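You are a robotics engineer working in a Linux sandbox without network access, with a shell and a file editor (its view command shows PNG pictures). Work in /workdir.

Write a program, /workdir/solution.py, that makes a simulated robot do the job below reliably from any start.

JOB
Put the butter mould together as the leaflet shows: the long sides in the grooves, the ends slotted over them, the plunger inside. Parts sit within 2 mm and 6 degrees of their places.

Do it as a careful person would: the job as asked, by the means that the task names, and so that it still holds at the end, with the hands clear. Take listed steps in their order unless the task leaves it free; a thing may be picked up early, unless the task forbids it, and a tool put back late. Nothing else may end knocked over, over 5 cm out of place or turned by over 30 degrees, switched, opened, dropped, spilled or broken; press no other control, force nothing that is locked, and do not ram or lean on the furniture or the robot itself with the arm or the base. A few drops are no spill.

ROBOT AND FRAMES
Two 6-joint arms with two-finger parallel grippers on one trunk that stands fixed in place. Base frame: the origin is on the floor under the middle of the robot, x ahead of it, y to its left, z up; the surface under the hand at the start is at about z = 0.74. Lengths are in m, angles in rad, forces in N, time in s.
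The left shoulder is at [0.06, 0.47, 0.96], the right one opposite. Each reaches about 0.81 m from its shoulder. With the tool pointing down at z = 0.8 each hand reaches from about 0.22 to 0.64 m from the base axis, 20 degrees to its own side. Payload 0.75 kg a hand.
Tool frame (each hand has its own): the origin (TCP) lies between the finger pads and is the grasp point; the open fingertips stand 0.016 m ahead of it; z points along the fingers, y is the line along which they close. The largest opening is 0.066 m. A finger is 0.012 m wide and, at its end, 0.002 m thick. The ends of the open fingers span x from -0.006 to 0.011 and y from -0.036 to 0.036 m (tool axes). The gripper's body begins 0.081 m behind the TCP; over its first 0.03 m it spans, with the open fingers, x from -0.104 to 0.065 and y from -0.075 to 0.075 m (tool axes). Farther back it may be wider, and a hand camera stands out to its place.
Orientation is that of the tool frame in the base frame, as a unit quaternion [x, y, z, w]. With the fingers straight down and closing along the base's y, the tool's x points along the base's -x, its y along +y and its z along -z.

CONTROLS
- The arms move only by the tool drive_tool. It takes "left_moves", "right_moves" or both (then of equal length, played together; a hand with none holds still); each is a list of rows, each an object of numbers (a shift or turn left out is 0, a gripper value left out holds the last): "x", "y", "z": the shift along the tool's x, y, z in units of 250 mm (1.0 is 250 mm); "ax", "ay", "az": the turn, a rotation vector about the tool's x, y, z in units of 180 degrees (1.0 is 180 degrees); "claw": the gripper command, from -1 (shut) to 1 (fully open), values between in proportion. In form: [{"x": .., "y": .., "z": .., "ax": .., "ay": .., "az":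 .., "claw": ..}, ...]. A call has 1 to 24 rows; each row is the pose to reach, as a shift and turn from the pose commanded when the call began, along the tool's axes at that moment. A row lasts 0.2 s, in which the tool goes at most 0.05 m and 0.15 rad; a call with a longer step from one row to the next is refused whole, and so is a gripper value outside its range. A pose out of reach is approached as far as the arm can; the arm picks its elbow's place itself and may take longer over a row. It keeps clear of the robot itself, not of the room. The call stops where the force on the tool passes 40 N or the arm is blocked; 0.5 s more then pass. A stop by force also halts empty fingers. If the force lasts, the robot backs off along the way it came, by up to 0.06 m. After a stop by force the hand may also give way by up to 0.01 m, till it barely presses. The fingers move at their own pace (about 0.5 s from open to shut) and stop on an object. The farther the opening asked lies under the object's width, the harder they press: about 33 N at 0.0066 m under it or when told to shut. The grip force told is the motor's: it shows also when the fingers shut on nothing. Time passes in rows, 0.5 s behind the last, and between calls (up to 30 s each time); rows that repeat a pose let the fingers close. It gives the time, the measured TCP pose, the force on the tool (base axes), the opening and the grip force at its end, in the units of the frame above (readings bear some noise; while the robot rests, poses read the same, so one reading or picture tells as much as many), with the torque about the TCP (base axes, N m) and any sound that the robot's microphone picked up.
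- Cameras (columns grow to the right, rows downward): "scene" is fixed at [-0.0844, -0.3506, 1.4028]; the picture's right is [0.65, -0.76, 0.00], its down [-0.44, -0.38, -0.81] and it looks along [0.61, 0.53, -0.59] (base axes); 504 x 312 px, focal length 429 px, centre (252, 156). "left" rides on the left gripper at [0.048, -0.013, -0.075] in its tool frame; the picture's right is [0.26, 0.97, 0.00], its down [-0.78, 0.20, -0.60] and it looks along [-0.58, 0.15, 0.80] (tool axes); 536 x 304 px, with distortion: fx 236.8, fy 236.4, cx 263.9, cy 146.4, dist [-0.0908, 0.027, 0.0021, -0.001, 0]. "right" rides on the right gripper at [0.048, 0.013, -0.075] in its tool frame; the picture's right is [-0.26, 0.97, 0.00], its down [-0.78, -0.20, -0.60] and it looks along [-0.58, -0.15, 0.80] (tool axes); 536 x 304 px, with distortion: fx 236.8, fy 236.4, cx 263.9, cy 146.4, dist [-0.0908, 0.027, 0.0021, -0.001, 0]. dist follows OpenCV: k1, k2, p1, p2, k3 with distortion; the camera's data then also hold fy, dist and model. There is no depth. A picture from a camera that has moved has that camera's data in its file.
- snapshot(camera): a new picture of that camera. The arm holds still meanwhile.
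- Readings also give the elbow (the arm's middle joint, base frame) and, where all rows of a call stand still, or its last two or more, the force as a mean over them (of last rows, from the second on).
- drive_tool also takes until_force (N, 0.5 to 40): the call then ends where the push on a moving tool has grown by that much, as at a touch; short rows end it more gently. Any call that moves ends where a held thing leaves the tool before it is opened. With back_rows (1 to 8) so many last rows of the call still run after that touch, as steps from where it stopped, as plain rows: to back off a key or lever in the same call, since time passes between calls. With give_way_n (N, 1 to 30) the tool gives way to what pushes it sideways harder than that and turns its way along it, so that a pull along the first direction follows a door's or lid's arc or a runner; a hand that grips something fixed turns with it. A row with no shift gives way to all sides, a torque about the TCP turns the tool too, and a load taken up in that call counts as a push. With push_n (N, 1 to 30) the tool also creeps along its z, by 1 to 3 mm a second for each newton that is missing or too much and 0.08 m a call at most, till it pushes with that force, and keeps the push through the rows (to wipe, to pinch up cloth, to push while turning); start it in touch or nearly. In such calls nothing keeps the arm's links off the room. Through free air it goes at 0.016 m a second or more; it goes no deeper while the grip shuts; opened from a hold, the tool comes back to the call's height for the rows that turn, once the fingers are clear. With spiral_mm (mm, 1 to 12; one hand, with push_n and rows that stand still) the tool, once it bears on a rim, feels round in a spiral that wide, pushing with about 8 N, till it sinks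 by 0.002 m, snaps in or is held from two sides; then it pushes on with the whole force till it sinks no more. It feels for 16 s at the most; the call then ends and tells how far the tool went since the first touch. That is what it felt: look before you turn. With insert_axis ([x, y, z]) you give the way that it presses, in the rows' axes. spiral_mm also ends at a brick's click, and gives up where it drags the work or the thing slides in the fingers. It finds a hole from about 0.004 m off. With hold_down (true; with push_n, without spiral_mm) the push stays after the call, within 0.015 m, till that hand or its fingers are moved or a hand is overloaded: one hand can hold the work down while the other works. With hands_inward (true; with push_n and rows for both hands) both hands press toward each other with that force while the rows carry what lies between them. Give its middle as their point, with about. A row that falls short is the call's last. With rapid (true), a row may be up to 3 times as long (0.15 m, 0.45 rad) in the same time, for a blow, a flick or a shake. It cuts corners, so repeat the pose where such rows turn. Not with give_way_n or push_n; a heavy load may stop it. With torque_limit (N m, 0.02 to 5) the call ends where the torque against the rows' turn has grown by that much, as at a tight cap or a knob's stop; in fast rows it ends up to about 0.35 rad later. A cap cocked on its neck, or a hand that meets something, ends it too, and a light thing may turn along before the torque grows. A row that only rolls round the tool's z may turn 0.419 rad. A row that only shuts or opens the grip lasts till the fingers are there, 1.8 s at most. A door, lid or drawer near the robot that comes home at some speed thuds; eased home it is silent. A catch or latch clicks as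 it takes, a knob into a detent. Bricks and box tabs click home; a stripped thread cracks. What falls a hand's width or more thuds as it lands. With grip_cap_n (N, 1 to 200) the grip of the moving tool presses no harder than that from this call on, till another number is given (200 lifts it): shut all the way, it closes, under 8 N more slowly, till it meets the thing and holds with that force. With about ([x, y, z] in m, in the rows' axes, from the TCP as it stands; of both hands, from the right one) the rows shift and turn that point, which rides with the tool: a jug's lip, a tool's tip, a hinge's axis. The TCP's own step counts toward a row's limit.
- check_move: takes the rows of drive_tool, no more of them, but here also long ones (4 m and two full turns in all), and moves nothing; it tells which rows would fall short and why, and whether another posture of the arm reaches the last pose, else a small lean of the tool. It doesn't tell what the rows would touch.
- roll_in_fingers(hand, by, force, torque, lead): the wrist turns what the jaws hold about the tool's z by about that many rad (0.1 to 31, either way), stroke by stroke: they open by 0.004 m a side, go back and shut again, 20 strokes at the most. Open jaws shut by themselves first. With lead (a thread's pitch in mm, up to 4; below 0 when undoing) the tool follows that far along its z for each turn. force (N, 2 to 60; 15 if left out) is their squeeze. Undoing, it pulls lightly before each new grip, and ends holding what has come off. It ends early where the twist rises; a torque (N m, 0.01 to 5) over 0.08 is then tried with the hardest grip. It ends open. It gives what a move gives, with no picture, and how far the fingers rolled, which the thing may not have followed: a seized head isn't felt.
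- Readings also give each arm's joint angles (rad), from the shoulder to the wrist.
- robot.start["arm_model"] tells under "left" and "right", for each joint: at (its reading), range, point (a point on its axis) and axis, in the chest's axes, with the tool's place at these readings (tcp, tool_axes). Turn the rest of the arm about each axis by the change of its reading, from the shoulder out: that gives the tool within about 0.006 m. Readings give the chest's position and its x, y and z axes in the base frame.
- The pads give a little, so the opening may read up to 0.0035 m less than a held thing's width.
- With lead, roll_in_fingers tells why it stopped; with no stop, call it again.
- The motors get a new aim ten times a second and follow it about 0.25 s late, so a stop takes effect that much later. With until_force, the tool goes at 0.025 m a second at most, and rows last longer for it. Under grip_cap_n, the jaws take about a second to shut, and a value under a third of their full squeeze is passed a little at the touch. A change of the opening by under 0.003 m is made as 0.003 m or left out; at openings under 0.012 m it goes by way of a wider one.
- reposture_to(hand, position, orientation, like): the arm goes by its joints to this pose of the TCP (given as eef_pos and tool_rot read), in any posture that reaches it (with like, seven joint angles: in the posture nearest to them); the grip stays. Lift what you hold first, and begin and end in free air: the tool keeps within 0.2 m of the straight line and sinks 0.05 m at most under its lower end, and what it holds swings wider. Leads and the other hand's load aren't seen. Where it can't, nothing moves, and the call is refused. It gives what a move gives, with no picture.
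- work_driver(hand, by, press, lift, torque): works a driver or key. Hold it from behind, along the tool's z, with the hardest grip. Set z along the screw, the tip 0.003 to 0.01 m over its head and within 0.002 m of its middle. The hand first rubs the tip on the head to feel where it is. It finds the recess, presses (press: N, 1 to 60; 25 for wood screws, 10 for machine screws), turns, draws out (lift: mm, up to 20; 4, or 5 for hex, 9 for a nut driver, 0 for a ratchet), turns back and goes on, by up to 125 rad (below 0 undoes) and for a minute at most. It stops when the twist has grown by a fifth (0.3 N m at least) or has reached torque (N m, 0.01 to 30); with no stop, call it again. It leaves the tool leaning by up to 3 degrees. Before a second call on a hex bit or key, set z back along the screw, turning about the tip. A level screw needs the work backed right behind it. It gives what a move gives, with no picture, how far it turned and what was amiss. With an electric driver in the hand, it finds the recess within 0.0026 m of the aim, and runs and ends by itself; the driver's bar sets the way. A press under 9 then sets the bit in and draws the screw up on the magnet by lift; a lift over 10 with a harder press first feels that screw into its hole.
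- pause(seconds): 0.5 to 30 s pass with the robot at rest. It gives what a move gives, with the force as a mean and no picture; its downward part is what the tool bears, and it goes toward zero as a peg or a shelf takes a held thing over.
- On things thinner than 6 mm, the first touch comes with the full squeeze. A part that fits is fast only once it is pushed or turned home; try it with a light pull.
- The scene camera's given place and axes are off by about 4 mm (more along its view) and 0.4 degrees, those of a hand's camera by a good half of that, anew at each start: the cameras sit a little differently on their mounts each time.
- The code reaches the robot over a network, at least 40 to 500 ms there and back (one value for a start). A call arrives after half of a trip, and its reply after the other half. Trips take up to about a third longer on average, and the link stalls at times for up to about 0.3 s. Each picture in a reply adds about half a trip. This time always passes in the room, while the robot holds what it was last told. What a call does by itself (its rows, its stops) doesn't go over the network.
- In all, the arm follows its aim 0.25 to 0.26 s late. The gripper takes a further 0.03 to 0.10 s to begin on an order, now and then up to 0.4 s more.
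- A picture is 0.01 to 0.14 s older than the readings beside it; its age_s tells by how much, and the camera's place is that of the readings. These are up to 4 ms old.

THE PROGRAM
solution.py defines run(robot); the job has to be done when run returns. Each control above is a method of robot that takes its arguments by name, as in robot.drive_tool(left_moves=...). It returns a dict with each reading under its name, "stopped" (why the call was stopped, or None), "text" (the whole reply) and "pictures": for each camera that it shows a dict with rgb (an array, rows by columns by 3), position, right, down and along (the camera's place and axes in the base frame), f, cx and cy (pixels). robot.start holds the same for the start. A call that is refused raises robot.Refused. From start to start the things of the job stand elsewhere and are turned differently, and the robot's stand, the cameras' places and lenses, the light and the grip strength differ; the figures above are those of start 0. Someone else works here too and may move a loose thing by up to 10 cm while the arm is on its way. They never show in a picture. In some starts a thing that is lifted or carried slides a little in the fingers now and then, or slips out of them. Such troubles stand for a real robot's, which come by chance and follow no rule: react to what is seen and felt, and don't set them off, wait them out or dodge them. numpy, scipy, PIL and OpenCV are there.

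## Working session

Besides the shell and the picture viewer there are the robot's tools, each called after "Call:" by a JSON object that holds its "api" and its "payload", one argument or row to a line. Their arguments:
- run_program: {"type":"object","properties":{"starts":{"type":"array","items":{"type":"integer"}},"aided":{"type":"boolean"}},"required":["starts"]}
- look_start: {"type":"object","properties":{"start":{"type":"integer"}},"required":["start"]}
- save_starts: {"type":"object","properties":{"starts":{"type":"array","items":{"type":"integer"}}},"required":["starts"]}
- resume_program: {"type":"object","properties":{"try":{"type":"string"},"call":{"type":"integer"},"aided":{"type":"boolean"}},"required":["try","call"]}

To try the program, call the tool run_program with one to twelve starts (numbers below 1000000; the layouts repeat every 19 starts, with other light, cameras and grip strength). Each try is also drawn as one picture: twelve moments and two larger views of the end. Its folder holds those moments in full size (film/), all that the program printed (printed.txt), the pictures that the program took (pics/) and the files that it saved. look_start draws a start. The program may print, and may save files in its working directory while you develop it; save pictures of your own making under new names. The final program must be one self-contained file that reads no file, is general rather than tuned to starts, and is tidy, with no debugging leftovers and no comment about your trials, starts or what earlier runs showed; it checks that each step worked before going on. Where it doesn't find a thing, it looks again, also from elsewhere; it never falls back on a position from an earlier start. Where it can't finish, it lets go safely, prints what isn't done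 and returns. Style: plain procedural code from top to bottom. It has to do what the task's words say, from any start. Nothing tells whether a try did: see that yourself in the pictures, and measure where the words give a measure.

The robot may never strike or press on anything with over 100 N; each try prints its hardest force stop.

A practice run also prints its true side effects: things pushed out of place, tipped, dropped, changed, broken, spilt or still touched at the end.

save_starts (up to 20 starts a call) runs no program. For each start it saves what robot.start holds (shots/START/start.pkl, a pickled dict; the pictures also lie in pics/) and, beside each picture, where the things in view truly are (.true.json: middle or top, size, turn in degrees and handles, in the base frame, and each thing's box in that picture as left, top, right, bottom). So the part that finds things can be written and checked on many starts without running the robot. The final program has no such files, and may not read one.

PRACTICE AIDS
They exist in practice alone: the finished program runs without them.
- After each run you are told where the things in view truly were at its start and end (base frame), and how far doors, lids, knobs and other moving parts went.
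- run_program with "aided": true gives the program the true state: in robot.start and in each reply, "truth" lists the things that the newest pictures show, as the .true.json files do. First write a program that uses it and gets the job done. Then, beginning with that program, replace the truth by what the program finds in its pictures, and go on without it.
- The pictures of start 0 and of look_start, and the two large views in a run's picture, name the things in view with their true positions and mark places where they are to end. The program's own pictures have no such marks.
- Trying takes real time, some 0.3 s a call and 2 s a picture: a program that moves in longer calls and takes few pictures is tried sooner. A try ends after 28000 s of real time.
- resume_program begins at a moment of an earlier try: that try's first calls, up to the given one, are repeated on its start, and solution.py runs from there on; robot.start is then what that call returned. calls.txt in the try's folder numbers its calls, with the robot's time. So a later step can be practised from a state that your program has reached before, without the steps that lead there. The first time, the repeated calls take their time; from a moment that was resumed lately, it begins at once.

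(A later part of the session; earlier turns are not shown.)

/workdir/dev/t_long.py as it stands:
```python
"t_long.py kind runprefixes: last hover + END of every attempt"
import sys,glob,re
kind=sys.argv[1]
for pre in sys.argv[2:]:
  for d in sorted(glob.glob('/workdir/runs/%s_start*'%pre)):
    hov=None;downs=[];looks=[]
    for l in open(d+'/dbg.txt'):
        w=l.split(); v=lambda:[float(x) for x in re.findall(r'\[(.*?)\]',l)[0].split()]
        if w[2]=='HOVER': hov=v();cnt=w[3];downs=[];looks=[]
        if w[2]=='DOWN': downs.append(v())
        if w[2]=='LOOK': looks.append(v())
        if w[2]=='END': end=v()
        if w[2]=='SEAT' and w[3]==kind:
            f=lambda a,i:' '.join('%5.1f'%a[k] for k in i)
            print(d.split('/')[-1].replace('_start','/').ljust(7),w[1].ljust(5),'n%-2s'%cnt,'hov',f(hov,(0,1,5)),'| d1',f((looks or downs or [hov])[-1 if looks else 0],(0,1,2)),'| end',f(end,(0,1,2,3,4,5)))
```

View /workdir/dev/z1.png

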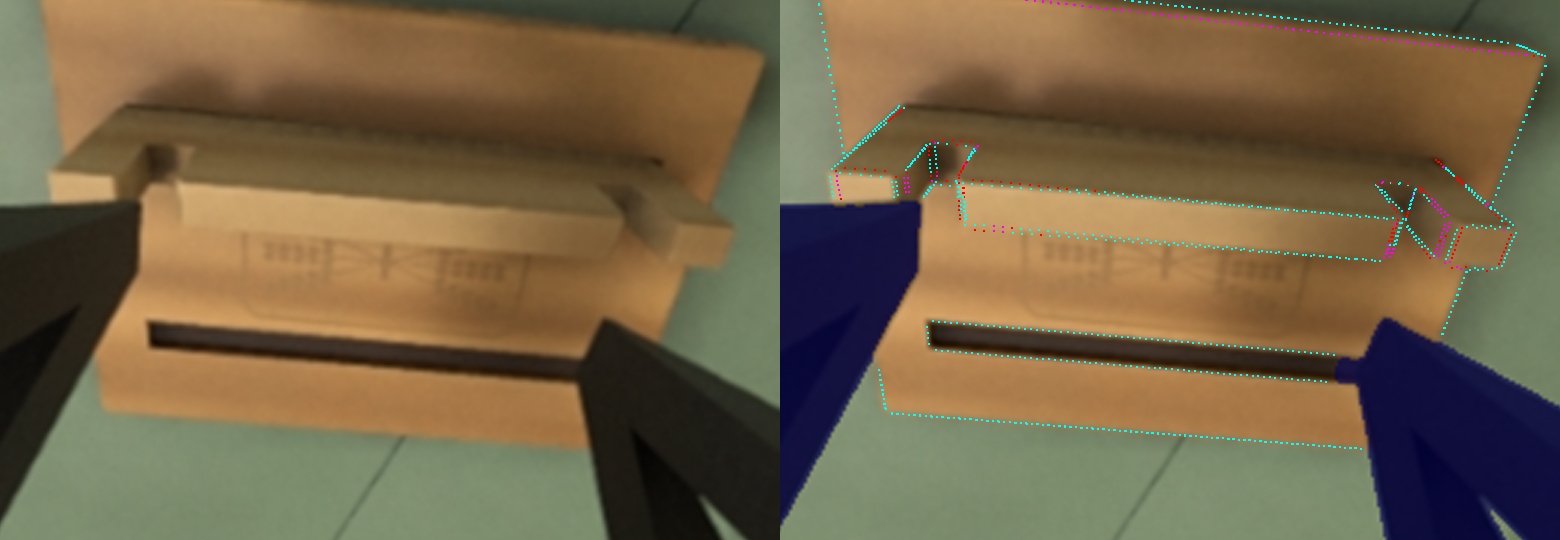

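```bash
cd /workdir && python dev/t_long.py end 028; python dev/t_long.py plunger 028; cat dev/t_bias5.py | head -30
```

```text
028/10  p104  n1  hov   0.5   0.1   0.1 | d1  -1.1   1.1  32.1 | end  -0.5   0.6  23.4   0.1   0.4   0.6
028/10  p111  n0  hov   0.5  -0.1   0.0 | d1  -1.1   1.0  30.5 | end  -1.6   0.2  25.2   0.4   0.8  -0.4
028/10  p124  n7  hov  -0.8   0.5  -0.1 | d1   0.1   0.9  29.8 | end  -1.9   0.1  29.3   0.1   0.8  -0.1
028/10  p142  n1  hov   0.1  -0.3   0.2 | d1  -1.0   1.2  29.5 | end  -1.2   1.1  25.8   0.5   0.3   0.0
028/10  p147  n0  hov  -0.6  -0.1  -0.1 | d1  -0.8   1.1  32.7 | end  -1.1   1.2  26.3   0.1   0.1  -0.1
028/10  p158  n2  hov  -0.3  -0.4   0.1 | d1  -0.6   1.7  29.4 | end   0.1   1.0  22.0   0.9  -1.1   0.7
028/11  p59   n10 hov   0.6   0.7  -0.1 | d1  -0.4   1.6  29.2 | end  -0.2  -0.1   1.0  -0.4   0.7  -0.4
028/11  p81   n0  hov   0.4  -0.0  -0.1 | d1   0.3   1.1  31.6 | end  -1.1   0.8   0.8   0.0   0.5  -0.1
028/12  p48   n0  hov   0.1   0.3  -0.2 | d1   0.2   0.4  32.4 | end  -1.0  -0.5  -0.4   0.1   0.4  -0.6
028/12  p65   n0  hov  -0.0   0.1   0.2 | d1  -0.3   0.2  32.0 | end   0.1   0.0  -0.1   0.2  -0.0   0.5
028/13  p83   n2  hov  -0.2   0.3  -0.2 | d1   0.5   0.1  28.9 | end  -0.6   0.4   0.4   0.6   0.1  -0.2
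028/13  p106  n1  hov   0.1  -0.1  -0.2 | d1   0.2   0.1  30.6 | end  -0.3   0.3  -0.5   0.2  -0.1   0.3
028/3   p46   n0  hov   0.5  -0.2   0.1 | d1   0.1   0.2  32.8 | end  -0.2  -0.1  -0.1  -0.1  -0.4   0.1
028/3   p67   n0  hov   0.5   0.1   0.1 | d1   0.9   0.2  26.0 | end   1.0   0.1  24.9  -0.0  -0.6  -0.2
028/3   p72   n0  hov  -0.5  -0.4  -0.0 | d1  -0.3   0.2  32.6 | end  -0.7   0.2  25.1   0.2   0.7  -0.1
028/3   p79   n1  hov   0.3  -0.3   0.2 | d1  -0.4   0.7  28.7 | end  -0.6   0.6  -0.2   0.1  -0.2   0.3
028/4   p65   n4  hov  -0.5   0.6  -0.3 | d1  -1.1   1.2  33.4 | end   4.1   1.5  24.2  -0.0  -0.0  -1.4
028/4   p75   n7  hov  -0.7   0.9   0.2 | d1  -0.1  -0.8  50.3 | end   2.5   0.1  46.4   0.3  -0.4  -1.0
028/4   p83   n5  hov  -0.3   0.7  -0.0 | d1   0.1  -0.6  52.2 | end  -1.7   1.7  34.8   0.7   0.0   0.1
028/4   p94   n7  hov   0.2   0.5  -0.1 | d1  -0.9  -0.2  29.6 | end  -0.8   1.8  -0.7   0.5   0.3   0.4
028/4   p116  n3  hov  -0.2   0.4   0.2 | d1  -1.1   0.4  30.6 | end  -0.8   0.2  25.6   0.1   0.1  -0.1
028/4   p127  n5  hov   0.3   0.6   0.0 | d1  -0.2  -0.1  29.3 | end   0.3  -0.8   0.6  -0.1   0.1  -0.3
028/6   p50   n2  hov  -0.4   0.5  -0.1 | d1  -0.5   0.1  28.4 | end  -0.6   0.3   2.1  -0.3   0.3   0.4
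028/6   p63   n0  hov  -0.1   0.2  -0.0 | d1  -0.8  -0.5  30.6 | end  -0.5  -0.6   2.8  -0.2   1.0  -0.4
028/7   p47   n2  hov   0.2   0.5   0.1 | d1  -0.0   0.7  31.4 | end  -0.4  -0.8  -0.1  -0.7   0.0   0.4
028/7   p69   n2  hov  -0.5   0.2   0.1 | d1   0.2   0.3  29.4 | end  -1.1   0.0   0.6  -0.0   0.1   0.1
028/8   p62   n3  hov   0.6  -0.4  -0.0 | d1   0.1  -0.1  32.4 | end   1.1   0.2  23.5   0.4  -1.0   0.5
028/8   p69   n2  hov   0.5  -0.1   0.3 | d1   0.1  -0.5  28.7 | end   0.0  -1.2  24.2   0.3   0.5   0.4
028/8   p74   n0  hov  -0.3  -0.5   0.1 | d1   0.0   0.1  30.9 | end   0.1   2.3  10.3   0.0   0.3  -0.6
028/8   p93   n1  hov   0.3  -0.5   0.1 | d1   0.9  -0.0  30.1 | end  -0.1  -0.2   3.1  -0.2   0.5  -0.6
028/11  p100  n8  hov  -0.5  -0.9  -0.1 | d1  -0.8  -0.3   8.7 | end  -0.1  -1.3   0.5  -0.3   0.2  -0.0
028/12  p78   n1  hov   0.4  -0.2   0.2 | d1   0.1   0.4   6.4 | end  -0.4  -0.9  -0.2  -0.2   0.6   0.1
028/3   p113  n0  hov  -0.3   0.4   0.0 | d1   0.4  -0.2   7.8 | end  -2.1  -1.8  -0.7  -0.4   0.4  -0.0
028/4   p149  n11 hov   1.1   1.4   0.1 | d1   0.8   0.5   8.2 | end   0.9  -1.0   0.3  -0.4   0.1   0.1
028/6   p80   n0  hov   0.1  -0.0  -0.2 | d1   1.0  -0.5   8.0 | end   1.4  -0.2  -0.4  -0.3  -0.6  -0.8
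028/7   p87   n2  hov  -0.2   0.5   0.1 | d1  -0.5   0.4   8.4 | end   0.3   0.4   0.9   0.5  -0.4   0.1
028/8   p111  n7  hov   0.4  -0.5  -0.3 | d1  -1.2   0.2  10.1 | end  -0.0   0.3  -0.2   0.2  -0.1   0.1
import sys,pickle
exec(open('/workdir/src/p1.py').read()+open('/workdir/src/p2.py').read())
np.set_printoptions(linewidth=200,suppress=True,precision=1,sign=' ')
H={"long":.03,"end":.0263,"plunger":.043}
data=pickle.load(open('/tmp/bias.pkl','rb'))
def lift(sh,dz):
    s={k:v.copy() for k,v in sh.items()};s['points'][s['points'][:,2]>.04,2]+=dz;m=s['boxes'][:,:,2]>.04;s['boxes'][:,:,2][m]+=dz;return s
def nobottom(sh):
    m=sh['points'][:,2]>.021;return dict(sh,points=sh['points'][m],tangents=sh['tangents'][m])
def inset(sh,d,gy,dz=0,dl=0):
    s={k:v.copy() for k,v in sh.items()}
    for A in (s['points'],s['boxes'].reshape(-1,3)):
        x,y,z=A.T.copy();slab=(abs(x)>.0949)|(abs(y)>.0674)
        A[:,0]-=np.sign(x)*(d*(abs(x)>.0949)+dl*(~slab)*(abs(x)>.0735)*(z>.0225));A[:,1]-=np.sign(y)*(d*(abs(y)>.0674)+gy*(~slab)*(abs(y)>.026)*(abs(y)<.042));A[:,2]+=dz*(z>.04)
    return s
V={'free':lambda s:s,'.6/.35':lambda s:inset(s,.0006,.00035,0,.0003),'.9/.45':lambda s:inset(s,.0009,.00045,0,.0005),'.9/.45/+.2':lambda s:inset(s,.0009,.00045,.0002,.0005),'1.3/.5':lambda s:inset(s,.0013,.0005,0,.0008)}
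G={};M={}
for x in data:
    b=x['b'];row=[]
    for name,fn in V.items():
        F=fit_edges(x['v'],fn(b['shape']),b['fit']['pose'],spread_of([5*MM]*3,[2*DEG]*3),b['others'],(7,7,5,4,3,2.5,2.5));P=F['pose'];M.setdefault(name,[]).append(F['match'])
        c=carry(inv(P)@x['part'],np.array([0,0,H[x['id'][2]]]));tool=inv(P)@x['tool']
        ax=np.array([tool[:3,0]*[1,1,0],-tool[:3,1]*[1,1,0],[0,0,1]]);row.append(ax@(x['tc']-c)/MM)
    side=np.sign(np.round(-(ax@c)[1]/.02))
    G.setdefault((x['id'][2],side)+x['id'][:2],[]).append(row)
print(list(V))
for k in sorted({k[:2] for k in G}):
    A=np.array([np.median(G[j],0) for j in G if j[:2]==k]);print(k[0],int(k[1]),len(A),*A.mean(0))
print({k:'%.3f'%np.mean(v) for k,v in M.items()})
```

```bash
cd /workdir && wc -l src/*.py && cat dev/build.sh
```

```text
  209 src/p1.py
  292 src/p2.py
  501 src/p3.py
  372 src/p4.py
  332 src/p5.py
 1706 total
#!/bin/sh
# build.sh [final | testfile]
cd /workdir
if [ "$1" = final ]; then cat src/p1.py src/p2.py src/p3.py src/p4.py src/p5.py > solution.py
else cat src/p1.py src/p2.py src/p3.py src/p4.py src/p5.py $1 dev/dbg.py > solution.py; fi
python -c "compile(open('solution.py').read(),'s','exec')" && wc -l solution.py
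```

```bash
cd /workdir && cat src/p1.py src/p2.py
```

```text
"""Puts the butter mould together: long sides, ends, plunger.

The parts are found by colour and then measured by fitting their edges in the hand cameras' pictures. The same
measurements calibrate the arms. The left hand does all the fitting; what it can't reach is brought to it first.
Poses are 4x4 matrices in the robot's base frame. A part's frame has its origin in the middle of its underside,
x along its length and z up.
"""
from itertools import combinations, product

import cv2
import numpy as np
from numpy.linalg import inv, norm
from scipy.spatial import cKDTree
from scipy.spatial.transform import Rotation

MM = 0.001
DEG = np.pi / 180
TABLE_Z = 0.74


# ---------------------------------------------------------------- poses

def shift(x=0.0, y=0.0, z=0.0):
    pose = np.eye(4)
    pose[:3, 3] = x, y, z
    return pose


def turn(axis, angle):
    i, j = {"x": (1, 2), "y": (2, 0), "z": (0, 1)}[axis]
    pose = np.eye(4)
    pose[i, i] = pose[j, j] = np.cos(angle)
    pose[j, i] = np.sin(angle)
    pose[i, j] = -pose[j, i]
    return pose


def from_vector(vector):
    """The pose of a shift and a rotation vector."""
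    pose = shift(*vector[:3])
    pose[:3, :3] = Rotation.from_rotvec(vector[3:]).as_matrix()
    return pose


def to_vector(pose):
    return np.r_[pose[:3, 3], Rotation.from_matrix(pose[:3, :3]).as_rotvec()]


def carry(pose, points):
    return points @ pose[:3, :3].T + pose[:3, 3]


def on_table(x, y, yaw):
    return shift(x, y, TABLE_Z) @ turn("z", yaw)


def yaw_of(pose):
    return np.arctan2(pose[1, 0], pose[0, 0])


def wrap(angle, period=2 * np.pi):
    return (angle + period / 2) % period - period / 2


def apart(a, b):
    """Distance and angle between two poses."""
    vector = to_vector(inv(a) @ b)
    return norm(vector[:3]), norm(vector[3:])


def spread_of(*deviations):
    return np.diag(np.square(np.hstack(deviations)))


HALF_TURN = turn("z", np.pi)
ACROSS = turn("z", np.pi / 2)
POINT_DOWN = turn("x", np.pi)


# ---------------------------------------------------------------- shapes of the things

TABLE, WOOD, BLOCK, GROOVE = range(4)
THICK = 10 * MM
BASE_TOP = 22 * MM
GROOVE_Y, GROOVE_WIDTH, GROOVE_LENGTH, GROOVE_DEPTH = 33.1 * MM, 11.1 * MM, 152.5 * MM, 7 * MM
NOTCH_X = 55 * MM
LONG_LENGTH, LONG_HEIGHT = 149.6 * MM, 60 * MM
END_LENGTH, END_HEIGHT = 112 * MM, 52.6 * MM
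PLUNGER_LENGTH, PLUNGER_WIDTH, STEM, KNOB = 99 * MM, 55 * MM, 18 * MM, 28 * MM
RACK_Y, RACK_FLOOR = 28 * MM, 8 * MM


def box(x0, x1, y0, y1, z0, z1):
    return np.array([[x0, y0, z0], [x1, y1, z1]])


def corners(block):
    return np.array([[x, y, z] for x in block[:, 0] for y in block[:, 1] for z in block[:, 2]])


def box_edges(block):
    points = corners(block)
    return [(points[i], points[i + step]) for step in (1, 2, 4) for i in range(8) if not i & step]


def make_shape(edges, boxes, stuff):
    """A shape is points along its edges, for fitting, and boxes of some stuff, for what hides what."""
    points, tangents = [], []
    for a, b in edges:
        count = int(norm(b - a) / (MM if abs(norm(b - a) - THICK) < MM else 2 * MM))
        points += [a + (b - a) * i / count for i in range(1, count)]
        tangents += [(b - a) / norm(b - a)] * max(count - 1, 0)
    return {"points": np.array(points), "tangents": np.array(tangents), "boxes": np.array(boxes),
            "stuff": np.array(stuff)}


def join(*parts):
    """One shape out of (shape, pose) pairs that stand square to each other."""
    return {"points": np.vstack([carry(pose, shape["points"]) for shape, pose in parts]),
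            "tangents": np.vstack([shape["tangents"] @ pose[:3, :3].T for shape, pose in parts]),
            "boxes": np.vstack([np.sort(carry(pose, shape["boxes"]), axis=1) for shape, pose in parts]),
            "stuff": np.concatenate([shape["stuff"] for shape, _ in parts])}


def middle_of(shape):
    return (shape["boxes"][:, 0].min(0) + shape["boxes"][:, 1].max(0)) / 2


def lowest(shape, pose):
    return carry(pose, np.vstack([corners(block) for block in shape["boxes"]]))[:, 2].min()


def resting(shape, turned, height=0.0):
    """The shape's pose when it is turned like this, with its middle over the origin and its foot at the height."""
    return shift(*-carry(turned, middle_of(shape))[:2], height - lowest(shape, turned)) @ turned


def board_shape(length, height, notch_x, notches_up):
    """A board on its edge, with two chamfered notches."""
    half, gap, lead, floor, neck = length / 2, 5.55 * MM, 7.2 * MM, height - 26.8 * MM, height - 3 * MM
    outline = [(-half, 0), (half, 0), (half, height)]
    for x in (notch_x, -notch_x):
        outline += [(x + lead, height), (x + gap, neck), (x + gap, floor), (x - gap, floor), (x - gap, neck),
                    (x - lead, height)]
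    outline = np.array(outline + [(-half, height)])
    faces = [np.insert(outline, 1, y, axis=1) for y in (-THICK / 2, THICK / 2)]
    edges = [pair for face in faces for pair in zip(face, np.roll(face, 1, axis=0))] + list(zip(*faces))
    spans = [(-half, half, floor)]
    for side, top in ((gap, neck), (lead, height)):
        spans += [(-half, -notch_x - side, top), (side - notch_x, notch_x - side, top), (notch_x + side, half, top)]
    boxes = [box(x0, x1, -THICK / 2, THICK / 2, 0, top) for x0, x1, top in spans]
    shape = make_shape(edges, boxes, [WOOD] * len(boxes))
    return shape if notches_up else join((shape, shift(z=height) @ turn("x", np.pi)))


def base_shape(open_grooves):
    slab = box(-94.3 * MM, 94.3 * MM, -66.8 * MM, 66.8 * MM, 0, BASE_TOP)
    grooves = [box(-GROOVE_LENGTH / 2, GROOVE_LENGTH / 2, y - GROOVE_WIDTH / 2, y + GROOVE_WIDTH / 2,
                   BASE_TOP - MM, BASE_TOP + 0.02 * MM) for y in open_grooves]
    rims = [(a, b) for groove in grooves for a, b in box_edges(groove) if min(a[2], b[2]) > BASE_TOP]
    return make_shape(box_edges(slab) + rims, [slab] + grooves, [WOOD] + [GROOVE] * len(grooves))


def plunger_shape():
    plate = box(-PLUNGER_LENGTH / 2, PLUNGER_LENGTH / 2, -PLUNGER_WIDTH / 2, PLUNGER_WIDTH / 2, 0, THICK)
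    boxes = [plate]
    for radius, z0, z1 in ((STEM / 2, THICK, 67 * MM), (KNOB / 2, 67 * MM, 85 * MM)):
        for a, b in ((0.97, 0.35), (0.73, 0.73), (0.35, 0.97)):
            boxes.append(box(-a * radius, a * radius, -b * radius, b * radius, z0, z1))
    return make_shape(box_edges(plate), boxes, [WOOD] * len(boxes))


def block_shape():
    slab = box(-45 * MM, 45 * MM, -50 * MM, 50 * MM, 0, 20 * MM)
    return make_shape(box_edges(slab), [slab], [BLOCK])


SHAPES = {"long": board_shape(LONG_LENGTH, LONG_HEIGHT, NOTCH_X, True),
          "end": board_shape(END_LENGTH, END_HEIGHT, 33.5 * MM, False),
          "plunger": plunger_shape(),
          "block": block_shape()}

# One finger as convex hulls in the tool frame, y counted outward from its pad.
FINGER = [MM * np.array(hull) for hull in (
    [(8.3, 0.2, 16.6), (-1.9, 0.1, 15.7), (6, 2, 16), (-5.8, 2.5, 15.9), (-25.2, 6.6, -48.9), (16.4, 23, -28.5),
     (2.8, 25.8, -24.8), (11.2, 1.3, -22.6)],
    [(17.3, 3.8, -43.8), (25, 6, -45), (27, 7, -52), (-5.6, 7.3, -45.9), (14, 25, -33), (18.1, 25, -34.2),
     (26.9, 25.8, -46.6), (27.2, 26, -52.4), (-13.5, 24.8, -38.4)],
    [(27, 7, -52), (27.7, 25.6, -53.3), (10.4, 3.2, -73.8), (12.5, 29.2, -65.3), (-24.6, 6.3, -50.5),
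     (-7.3, 1.5, -71.4)])]
FINGERTIP = 16 * MM
FINGER_POINTS = np.vstack([np.linspace(a, b, 12) for hull in FINGER for a, b in combinations(hull, 2)])
BODY_POINTS = np.vstack([np.linspace(a, b, 25) for a, b in
                         combinations(corners(MM * box(-104, 65, -75, 75, -111, -81)), 2)])


def hand_points(tool, opening):
    fingers = [(FINGER_POINTS + [0, opening / 2, 0]) * [1, side, 1] for side in (1, -1)]
    return carry(tool, np.vstack(fingers + [BODY_POINTS]))


def collides(points, bodies):
    """Whether any of the points lies in the table or in one of the (shape, pose) bodies."""
    for shape, pose in bodies:
        local = carry(inv(pose), points)[:, None]
        if ((local > shape["boxes"][:, 0] - MM) & (local < shape["boxes"][:, 1] + MM)).all(2).any():
            return True
    return points[:, 2].min() < TABLE_Z - 2 * MM


# ---------------------------------------------------------------- pictures

def camera_pose(picture):
    pose = shift(*picture["position"])
    pose[:3, :3] = Rotation.from_matrix(np.array([picture[k] for k in ("right", "down", "along")]).T).as_matrix()
    return pose


def make_view(picture):
    """The picture without distortion, with its colours sorted into table, wood and draining block."""
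    rgb = np.asarray(picture["rgb"], np.float32)
    focal, centre = picture["f"], np.array([picture["cx"], picture["cy"]]) - 0.5
    valid = np.ones(rgb.shape[:2], np.float32)
    if "dist" in picture:
        pad = np.array([32, 16])
        old = np.array([[focal, 0, centre[0]], [0, picture["fy"], centre[1]], [0, 0, 1]])
        centre = centre + pad
        new = np.array([[focal, 0, centre[0]], [0, focal, centre[1]], [0, 0, 1]])
        size = (rgb.shape[1] + 2 * int(pad[0]), rgb.shape[0] + 2 * int(pad[1]))
        maps = cv2.initUndistortRectifyMap(old, np.array(picture["dist"], float), None, new, size, cv2.CV_32FC1)
        rgb = np.clip(cv2.remap(rgb, *maps, cv2.INTER_CUBIC, borderMode=cv2.BORDER_REPLICATE), 0, 255)
        valid = cv2.remap(valid, *maps, cv2.INTER_NEAREST)
    smooth = cv2.GaussianBlur(rgb, (0, 0), 0.8) + 4
    red, green, blue = smooth.transpose(2, 0, 1)
    greenish = (green > 1.02 * red) & (green > 1.1 * blue) & (green > 50)
    table = np.median(smooth[greenish], axis=0) if greenish.sum() > 300 else np.array([112.0, 126.0, 98.0])
    level = np.log(smooth / table).astype(np.float32)
    light, warm, yellow = level.mean(2), level[..., 0] - level[..., 1], level[..., 1] - level[..., 2]
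    block = (warm > 0.38) & (warm - 0.6 * yellow > 0.42) & (light < -0.25)
    soft = np.log((cv2.GaussianBlur(rgb, (0, 0), 0.6) + 20) / (table + 16))
    return {"focal": focal, "centre": centre, "valid": valid > 0, "light": light,
            "table": (abs(warm) < 0.11) & (yellow > -0.13) & (light > -1.0),
            "wood": (warm > 0.2) & (yellow > 0.03) & (light > -1.3) & ~block,
            "block": block,
            "linear": ((cv2.GaussianBlur(rgb, (0, 0), 0.5) / table) ** 2.2).astype(np.float32),
            "tones": np.dstack([soft.mean(2), 2.5 * (soft[..., 0] - soft[..., 1]),
                                soft[..., 1] - soft[..., 2]]).astype(np.float32)}


def project(view, points):
    return view["focal"] * points[..., :2] / np.maximum(points[..., 2:], 4 * MM) + view["centre"]


def rays_of(view, pixels):
    return np.c_[(pixels - view["centre"]) / view["focal"], np.ones(len(pixels))]


def grow(mask, pixels):
    kernel = cv2.getStructuringElement(cv2.MORPH_ELLIPSE, (2 * pixels + 1,) * 2)
    return cv2.dilate(mask.astype(np.uint8), kernel) > 0


def fill_hull(canvas, pixels, value):
    hull = cv2.convexHull(np.round(np.clip(pixels, -4000, 4000) * 8).astype(np.int32))
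    cv2.fillConvexPoly(canvas, hull, int(value), shift=3)


def draw_fingers(view, tool, opening, hulls=FINGER):
    """Where the fingers are in the picture; tool is in the camera's frame."""
    canvas = np.zeros(view["valid"].shape, np.uint8)
    for hull in hulls:
        for side in (1, -1):
            fill_hull(canvas, project(view, carry(tool, (hull + [0, opening / 2, 0]) * [1, side, 1])), 1)
    return canvas > 0


def hide_fingers(view, tool, opening, margin=4):
    plain = (view["wood"] & (view["light"] > -0.9)) | (view["table"] & (view["light"] > -0.5))
    fingers = grow(draw_fingers(view, tool, opening), margin) & ~plain
    view["valid"] = view["valid"] & ~grow(cv2.morphologyEx(fingers.astype(np.uint8), cv2.MORPH_OPEN, None), 1)


def find_camera_offset(view, mount, opening):
    """How far the camera sits off its given place, across its view, from where the fingertips show."""
    dark = cv2.GaussianBlur(np.clip((-0.75 - view["light"]) * 4, -1, 1), (0, 0), 0.7)
    tips = np.arange(dark.shape[0])[:, None] < 0.62 * dark.shape[0]
    near = grow(draw_fingers(view, inv(mount), opening, FINGER[:1]), 25) & tips & view["valid"]

    def misfit(offset):
        mask = draw_fingers(view, inv(mount @ shift(*offset)), opening, FINGER[:2])
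        rim = near & grow(~mask, 7)
        return 3 * (norm(offset) / MM) ** 2 + dark[rim & grow(mask, 7) & ~mask].sum() - dark[rim & mask].sum()

    best = np.zeros(2)
    for step, count in ((MM, 6), (0.25 * MM, 3)):
        best = min((best + step * (np.array(cell) - count) for cell in np.ndindex((2 * count + 1,) * 2)), key=misfit)
    return best


def draw_shape(view, shape, pose):
    """The shape's stuff in each pixel; pose is in the camera's frame."""
    canvas = np.zeros(view["valid"].shape, np.uint8)
    for i in np.argsort(shape["stuff"] != BLOCK, kind="stable"):
        points = carry(pose, corners(shape["boxes"][i]))
        if points[:, 2].min() > 10 * MM:
            fill_hull(canvas, project(view, points), shape["stuff"][i])
    return canvas


def cast(rays, bodies):
    """Depth, stuff and face of what each ray of the camera meets first among the (shape, pose) bodies."""
    depth, stuff, face = np.full(len(rays), 9.0), np.full(len(rays), TABLE), np.zeros(len(rays), int)
    rows = np.arange(len(rays))
    for number, (shape, pose) in enumerate(bodies):
        way = rays @ pose[:3, :3]
        way[abs(way) < 1e-9] = 1e-9
        steps = (shape["boxes"] - inv(pose)[:3, 3])[:, :, None] / way
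        enter, leave = np.minimum(steps[:, 0], steps[:, 1]), np.maximum(steps[:, 0], steps[:, 1]).min(2)
        reach = enter.max(2)
        reach[(reach > leave) | (reach < 0)] = 9.0
        first = reach.argmin(0)
        closer = reach[first, rows] < depth
        depth[closer] = reach[first, rows][closer]
        stuff[closer] = shape["stuff"][first][closer]
        face[closer] = 1 + 3 * number + enter[first, rows].argmax(1)[closer]
    return depth, stuff, face


# ---------------------------------------------------------------- fitting a shape's edges

# How light, warmth and yellowness change across an edge from one stuff to another.
TONES = {TABLE: np.array([0, 0, 0]), WOOD: np.array([0, 1, 0.2]), BLOCK: np.array([-0.8, 1.1, 0]),
         GROOVE: np.array([-1.2, 0.7, -0.2])}


def edge_normals(view, points, tangents):
    along = project(view, points + 0.1 * MM * tangents) - project(view, points)
    length = norm(along, axis=1)
    return along[:, ::-1] * [1, -1] / (length[:, None] + 1e-12), length * 20


def visible_edges(view, shape, pose, others):
    """The edge points that show, the change of tone expected across each (0 if unknown) and their weights."""
    points = carry(pose, shape["points"])
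    pixels = project(view, points)
    height, width = view["valid"].shape
    chosen = np.flatnonzero((points[:, 2] > 0.02) & (pixels > 1).all(1) & (pixels < [width - 2, height - 2]).all(1))
    column, row = np.round(pixels[chosen]).astype(int).T
    chosen = chosen[~grow(~view["valid"], 2)[row, column]]
    bodies = [(shape, pose)] + others
    chosen = chosen[cast(rays_of(view, pixels[chosen]), bodies)[0] > points[chosen, 2] - 0.7 * MM]
    normals, spacing = edge_normals(view, points[chosen], shape["tangents"][chosen] @ pose[:3, :3].T)
    beside = [cast(rays_of(view, pixels[chosen] + step * normals), bodies) for step in (-3, -0.4, 0.4, 3)]
    stuff, face = np.array([hit[1] for hit in beside]), np.array([hit[2] for hit in beside])
    tones = np.array([TONES[k] for k in range(4)])
    change = tones[stuff[2]] - tones[stuff[1]]
    change /= norm(change, axis=1, keepdims=True) + 1e-9
    outline = stuff[1] != stuff[2]
    crowded = (stuff[0] != stuff[1]) | (stuff[2] != stuff[3])
    creased = (face[0] != face[1]) | (face[2] != face[3])
    weights = np.minimum(spacing / 3, 1) * np.where(outline, 1, 0.5)
    weights *= np.select([crowded | (creased & ~outline), creased], [0.15, 0.35], 1)
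    weights *= np.where((stuff[1] == WOOD) | (stuff[2] == WOOD), 1, 0.4)
    return chosen, change, weights


def match_edges(view, pixels, normals, change, reach):
    """How far along its normal each edge point finds an edge in the picture, and how clear that edge is."""
    steps = np.arange(-reach - 3.5, reach + 3.6, 0.5)
    line = pixels[:, None] + steps[:, None] * normals[:, None]
    sideways = normals[:, None, ::-1] * [1, -1]

    def profile(image):
        spots = [(line + k * sideways).astype(np.float32) for k in (-1, 0, 1)]
        return sum(cv2.remap(image, s[..., 0], s[..., 1], cv2.INTER_LINEAR, borderMode=cv2.BORDER_REPLICATE)
                   for s in spots) / 3

    tones = profile(view["tones"])
    slope = np.roll(tones, -2, 1) - np.roll(tones, 2, 1)
    signed = (slope * change[:, None]).sum(2)
    strength = np.where(change.any(1)[:, None], signed, norm(slope, axis=2))
    strength[profile((~view["valid"]).astype(np.float32)) > 0] = 0
    peaks = (strength >= np.roll(strength, 1, 1)) & (strength > np.roll(strength, -1, 1)) & (abs(steps) <= reach)
    merit = peaks * np.clip(strength, 0, 0.35) * np.exp(-0.5 * (steps / (0.7 * reach)) ** 2)
    rows, best = np.arange(len(pixels)), np.clip(merit.argmax(1), 7, len(steps) - 8)
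    # The place itself comes from linear light, in which blur doesn't shift an edge.
    window = best[:, None] + np.arange(-4, 5)
    colours = profile(view["linear"])[rows[:, None], window]
    rise = np.maximum((np.diff(colours, axis=1) * (colours[:, -1:] - colours[:, :1])).sum(2), 0) + 1e-12
    offset = (rise * (steps[window[:, 1:]] - 0.25)).sum(1) / rise.sum(1)
    return offset, np.clip((strength[rows, best] - 0.04) / 0.1, 0, 1) * (merit.max(1) > 0)


def fit_edges(view, shape, guess, spread, others, reaches=(10, 10, 7, 5, 4, 3, 2.5), start=None):
    """Fits the shape's pose in the camera's frame. spread is the guess's covariance, in the shape's own axes.
    In the result, "match" is the share of edges that agree; in "even" short edges count as much as long ones."""
    pose, prior = guess if start is None else start, inv(spread)
    for step, reach in enumerate(reaches):
        if step % 2 == 0:
            chosen, change, weights = visible_edges(view, shape, pose, others)
            if weights.sum() < 3:
                return {"pose": guess, "support": 0.0, "match": 0.0, "even": 0.0, "spread": spread}
        local = shape["points"][chosen]
        pixels = project(view, carry(pose, local))
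        normals, _ = edge_normals(view, carry(pose, local), shape["tangents"][chosen] @ pose[:3, :3].T)
        offset, clear = match_edges(view, pixels, normals, change, reach)
        found = pixels + offset[:, None] * normals
        for _ in range(3):
            points = carry(pose, local)
            error = ((project(view, points) - found) * normals).sum(1)
            pull = np.c_[normals, -(normals * points[:, :2]).sum(1) / points[:, 2]] * view["focal"] / points[:, 2:]
            pull = pull @ pose[:3, :3]
            jacobian = np.c_[pull, np.cross(local, pull)]
            trust = weights * clear / (1 + (error / (0.22 * reach)) ** 2)
            information = jacobian.T @ (jacobian * trust[:, None]) + prior
            gradient = jacobian.T @ (trust * error) + prior @ to_vector(inv(guess) @ pose)
            pose = pose @ from_vector(-np.linalg.solve(information, gradient))
    agrees = weights * (clear > 0.3) * (abs(error) < np.maximum(1, 0.45 * MM * view["focal"] / points[:, 2]))
    outline = weights * np.where(change.any(1), 1, 0.3)
    direction = abs(shape["tangents"][chosen]).argmax(1)
    even = outline / (np.bincount(direction, outline)[direction] + 5)
    return {"pose": pose, "support": agrees.sum(), "spread": inv(information),
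            "match": np.average(agrees > 0, weights=outline), "even": np.average(agrees > 0, weights=even)}


# ---------------------------------------------------------------- finding a shape by its colours

def colour_evidence(view, others):
    """Per stuff, how much each pixel speaks for it. Known wood tells nothing; a known block counts as table."""
    drawn = np.array([draw_shape(view, shape, pose) for shape, pose in others] + [np.zeros_like(view["valid"])])
    usable, backdrop = view["valid"] & np.isin(drawn, (TABLE, BLOCK)).all(0), (drawn == BLOCK).any(0)
    table, wood, block = (mask * usable.astype(np.float32) for mask in (
        view["table"] | (backdrop & ~view["wood"]), view["wood"], view["block"] & ~backdrop))
    pale = usable * (view["light"] > 0.1) * (1 - wood) * (1 - table)
    dark = usable * (view["light"] < -0.6) * (1 - table)
    return {TABLE: 0.6 * table - wood - block, WOOD: wood - table - pale - 0.4 * block,
            BLOCK: block + 0.3 * (dark - block) - table - pale - 0.4 * wood, GROOVE: dark - table - pale}


def slide_shape(view, evidence, shape, pose, reach):
    """Slides the shape's outline over the picture; gives the best score (1 at most) and its shift in pixels."""
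    drawn = draw_shape(view, shape, pose)
    if not drawn.any():
        return -1.0, np.zeros(2)
    border = int(np.clip(7 * MM * view["focal"] / pose[2, 3], 2, 9))
    x, y, width, height = cv2.boundingRect(drawn)
    x, y = x - border, y - border
    width, height = width + 2 * border, height + 2 * border
    drawn = np.pad(drawn, border)[y + border:y + border + height, x + border:x + border + width]
    total, pad = 0, reach + border
    for stuff, image in evidence.items():
        stencil = (grow(drawn, border) & (drawn == TABLE) if stuff == TABLE else drawn == stuff).astype(np.float32)
        if stencil.any():
            area = np.pad(image.astype(np.float32), pad)[y + border:, x + border:]
            total = total + cv2.matchTemplate(area[:height + 2 * reach, :width + 2 * reach], stencil, cv2.TM_CCORR)
    _, best, _, place = cv2.minMaxLoc(total)
    return best / (0.6 * grow(drawn, border).sum() + 0.4 * np.count_nonzero(drawn)), np.array(place) - reach


def drop_to_height(view, camera, pixels, height):
    rays = rays_of(view, np.atleast_2d(pixels)) @ camera[:3, :3].T
    return camera[:3, 3] + rays * ((height - camera[2, 3]) / np.minimum(rays[:, 2], -0.05))[:, None]


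def search_near(view, camera, evidence, shape, seed, yaws, reach):
    """The best (score, pose) of the shape, resting like seed and turned by one of the yaws, near the seed."""
    middle, best = carry(seed, middle_of(shape)), (-1.0, seed)
    for yaw in yaws:
        pose = shift(*middle) @ turn("z", yaw) @ shift(*-middle) @ seed
        score, moved = slide_shape(view, evidence, shape, inv(camera) @ pose, reach)
        if score > best[0]:
            pixel = project(view, carry(inv(camera), middle)) + moved
            best = (score, shift(*drop_to_height(view, camera, pixel, middle[2])[0] - middle) @ pose)
    return best


def search_table(view, camera, shape, others, rest=np.eye(4)):
    """Likely poses of the shape anywhere on the table, the best first. rest is how it lies there."""
    evidence = colour_evidence(view, others)
    things = (evidence[WOOD] > 0.5) | (evidence[BLOCK] > 0.5)
    things = cv2.morphologyEx(things.astype(np.uint8), cv2.MORPH_OPEN, np.ones((2, 2)))
    rows, columns = np.nonzero(things & grow(view["table"], 6))
    spots = drop_to_height(view, camera, np.c_[columns, rows], TABLE_Z + 0.02)[:, :2]
    spots = spots[(spots > [0.18, -0.6]).all(1) & (spots < [0.85, 0.9]).all(1)]
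    seeds = []
    while len(spots) > 15 and len(seeds) < 24:
        sample = spots[::len(spots) // 200 + 1]
        near = norm(sample[:, None] - spots, axis=2) < 0.06
        seeds.append(spots[near[near.sum(1).argmax()]].mean(0))
        spots = spots[norm(spots - seeds[-1], axis=1) > 0.07]
    found = []
    for x, y in seeds:
        seed = on_table(x, y, 0) @ rest
        scale = view["focal"] / norm(seed[:3, 3] - camera[:3, 3])
        found.append(search_near(view, camera, evidence, shape, seed, np.arange(0, 360, 15) * DEG,
                                 int(0.06 * scale) + 2) + (scale,))
    found = sorted(found, key=lambda item: -item[0])[:4]
    found = [search_near(view, camera, evidence, shape, pose, np.arange(-12, 13, 4) * DEG, int(0.015 * scale) + 2)
             for _, pose, scale in found]
    return sorted(found, key=lambda item: -item[0])
```

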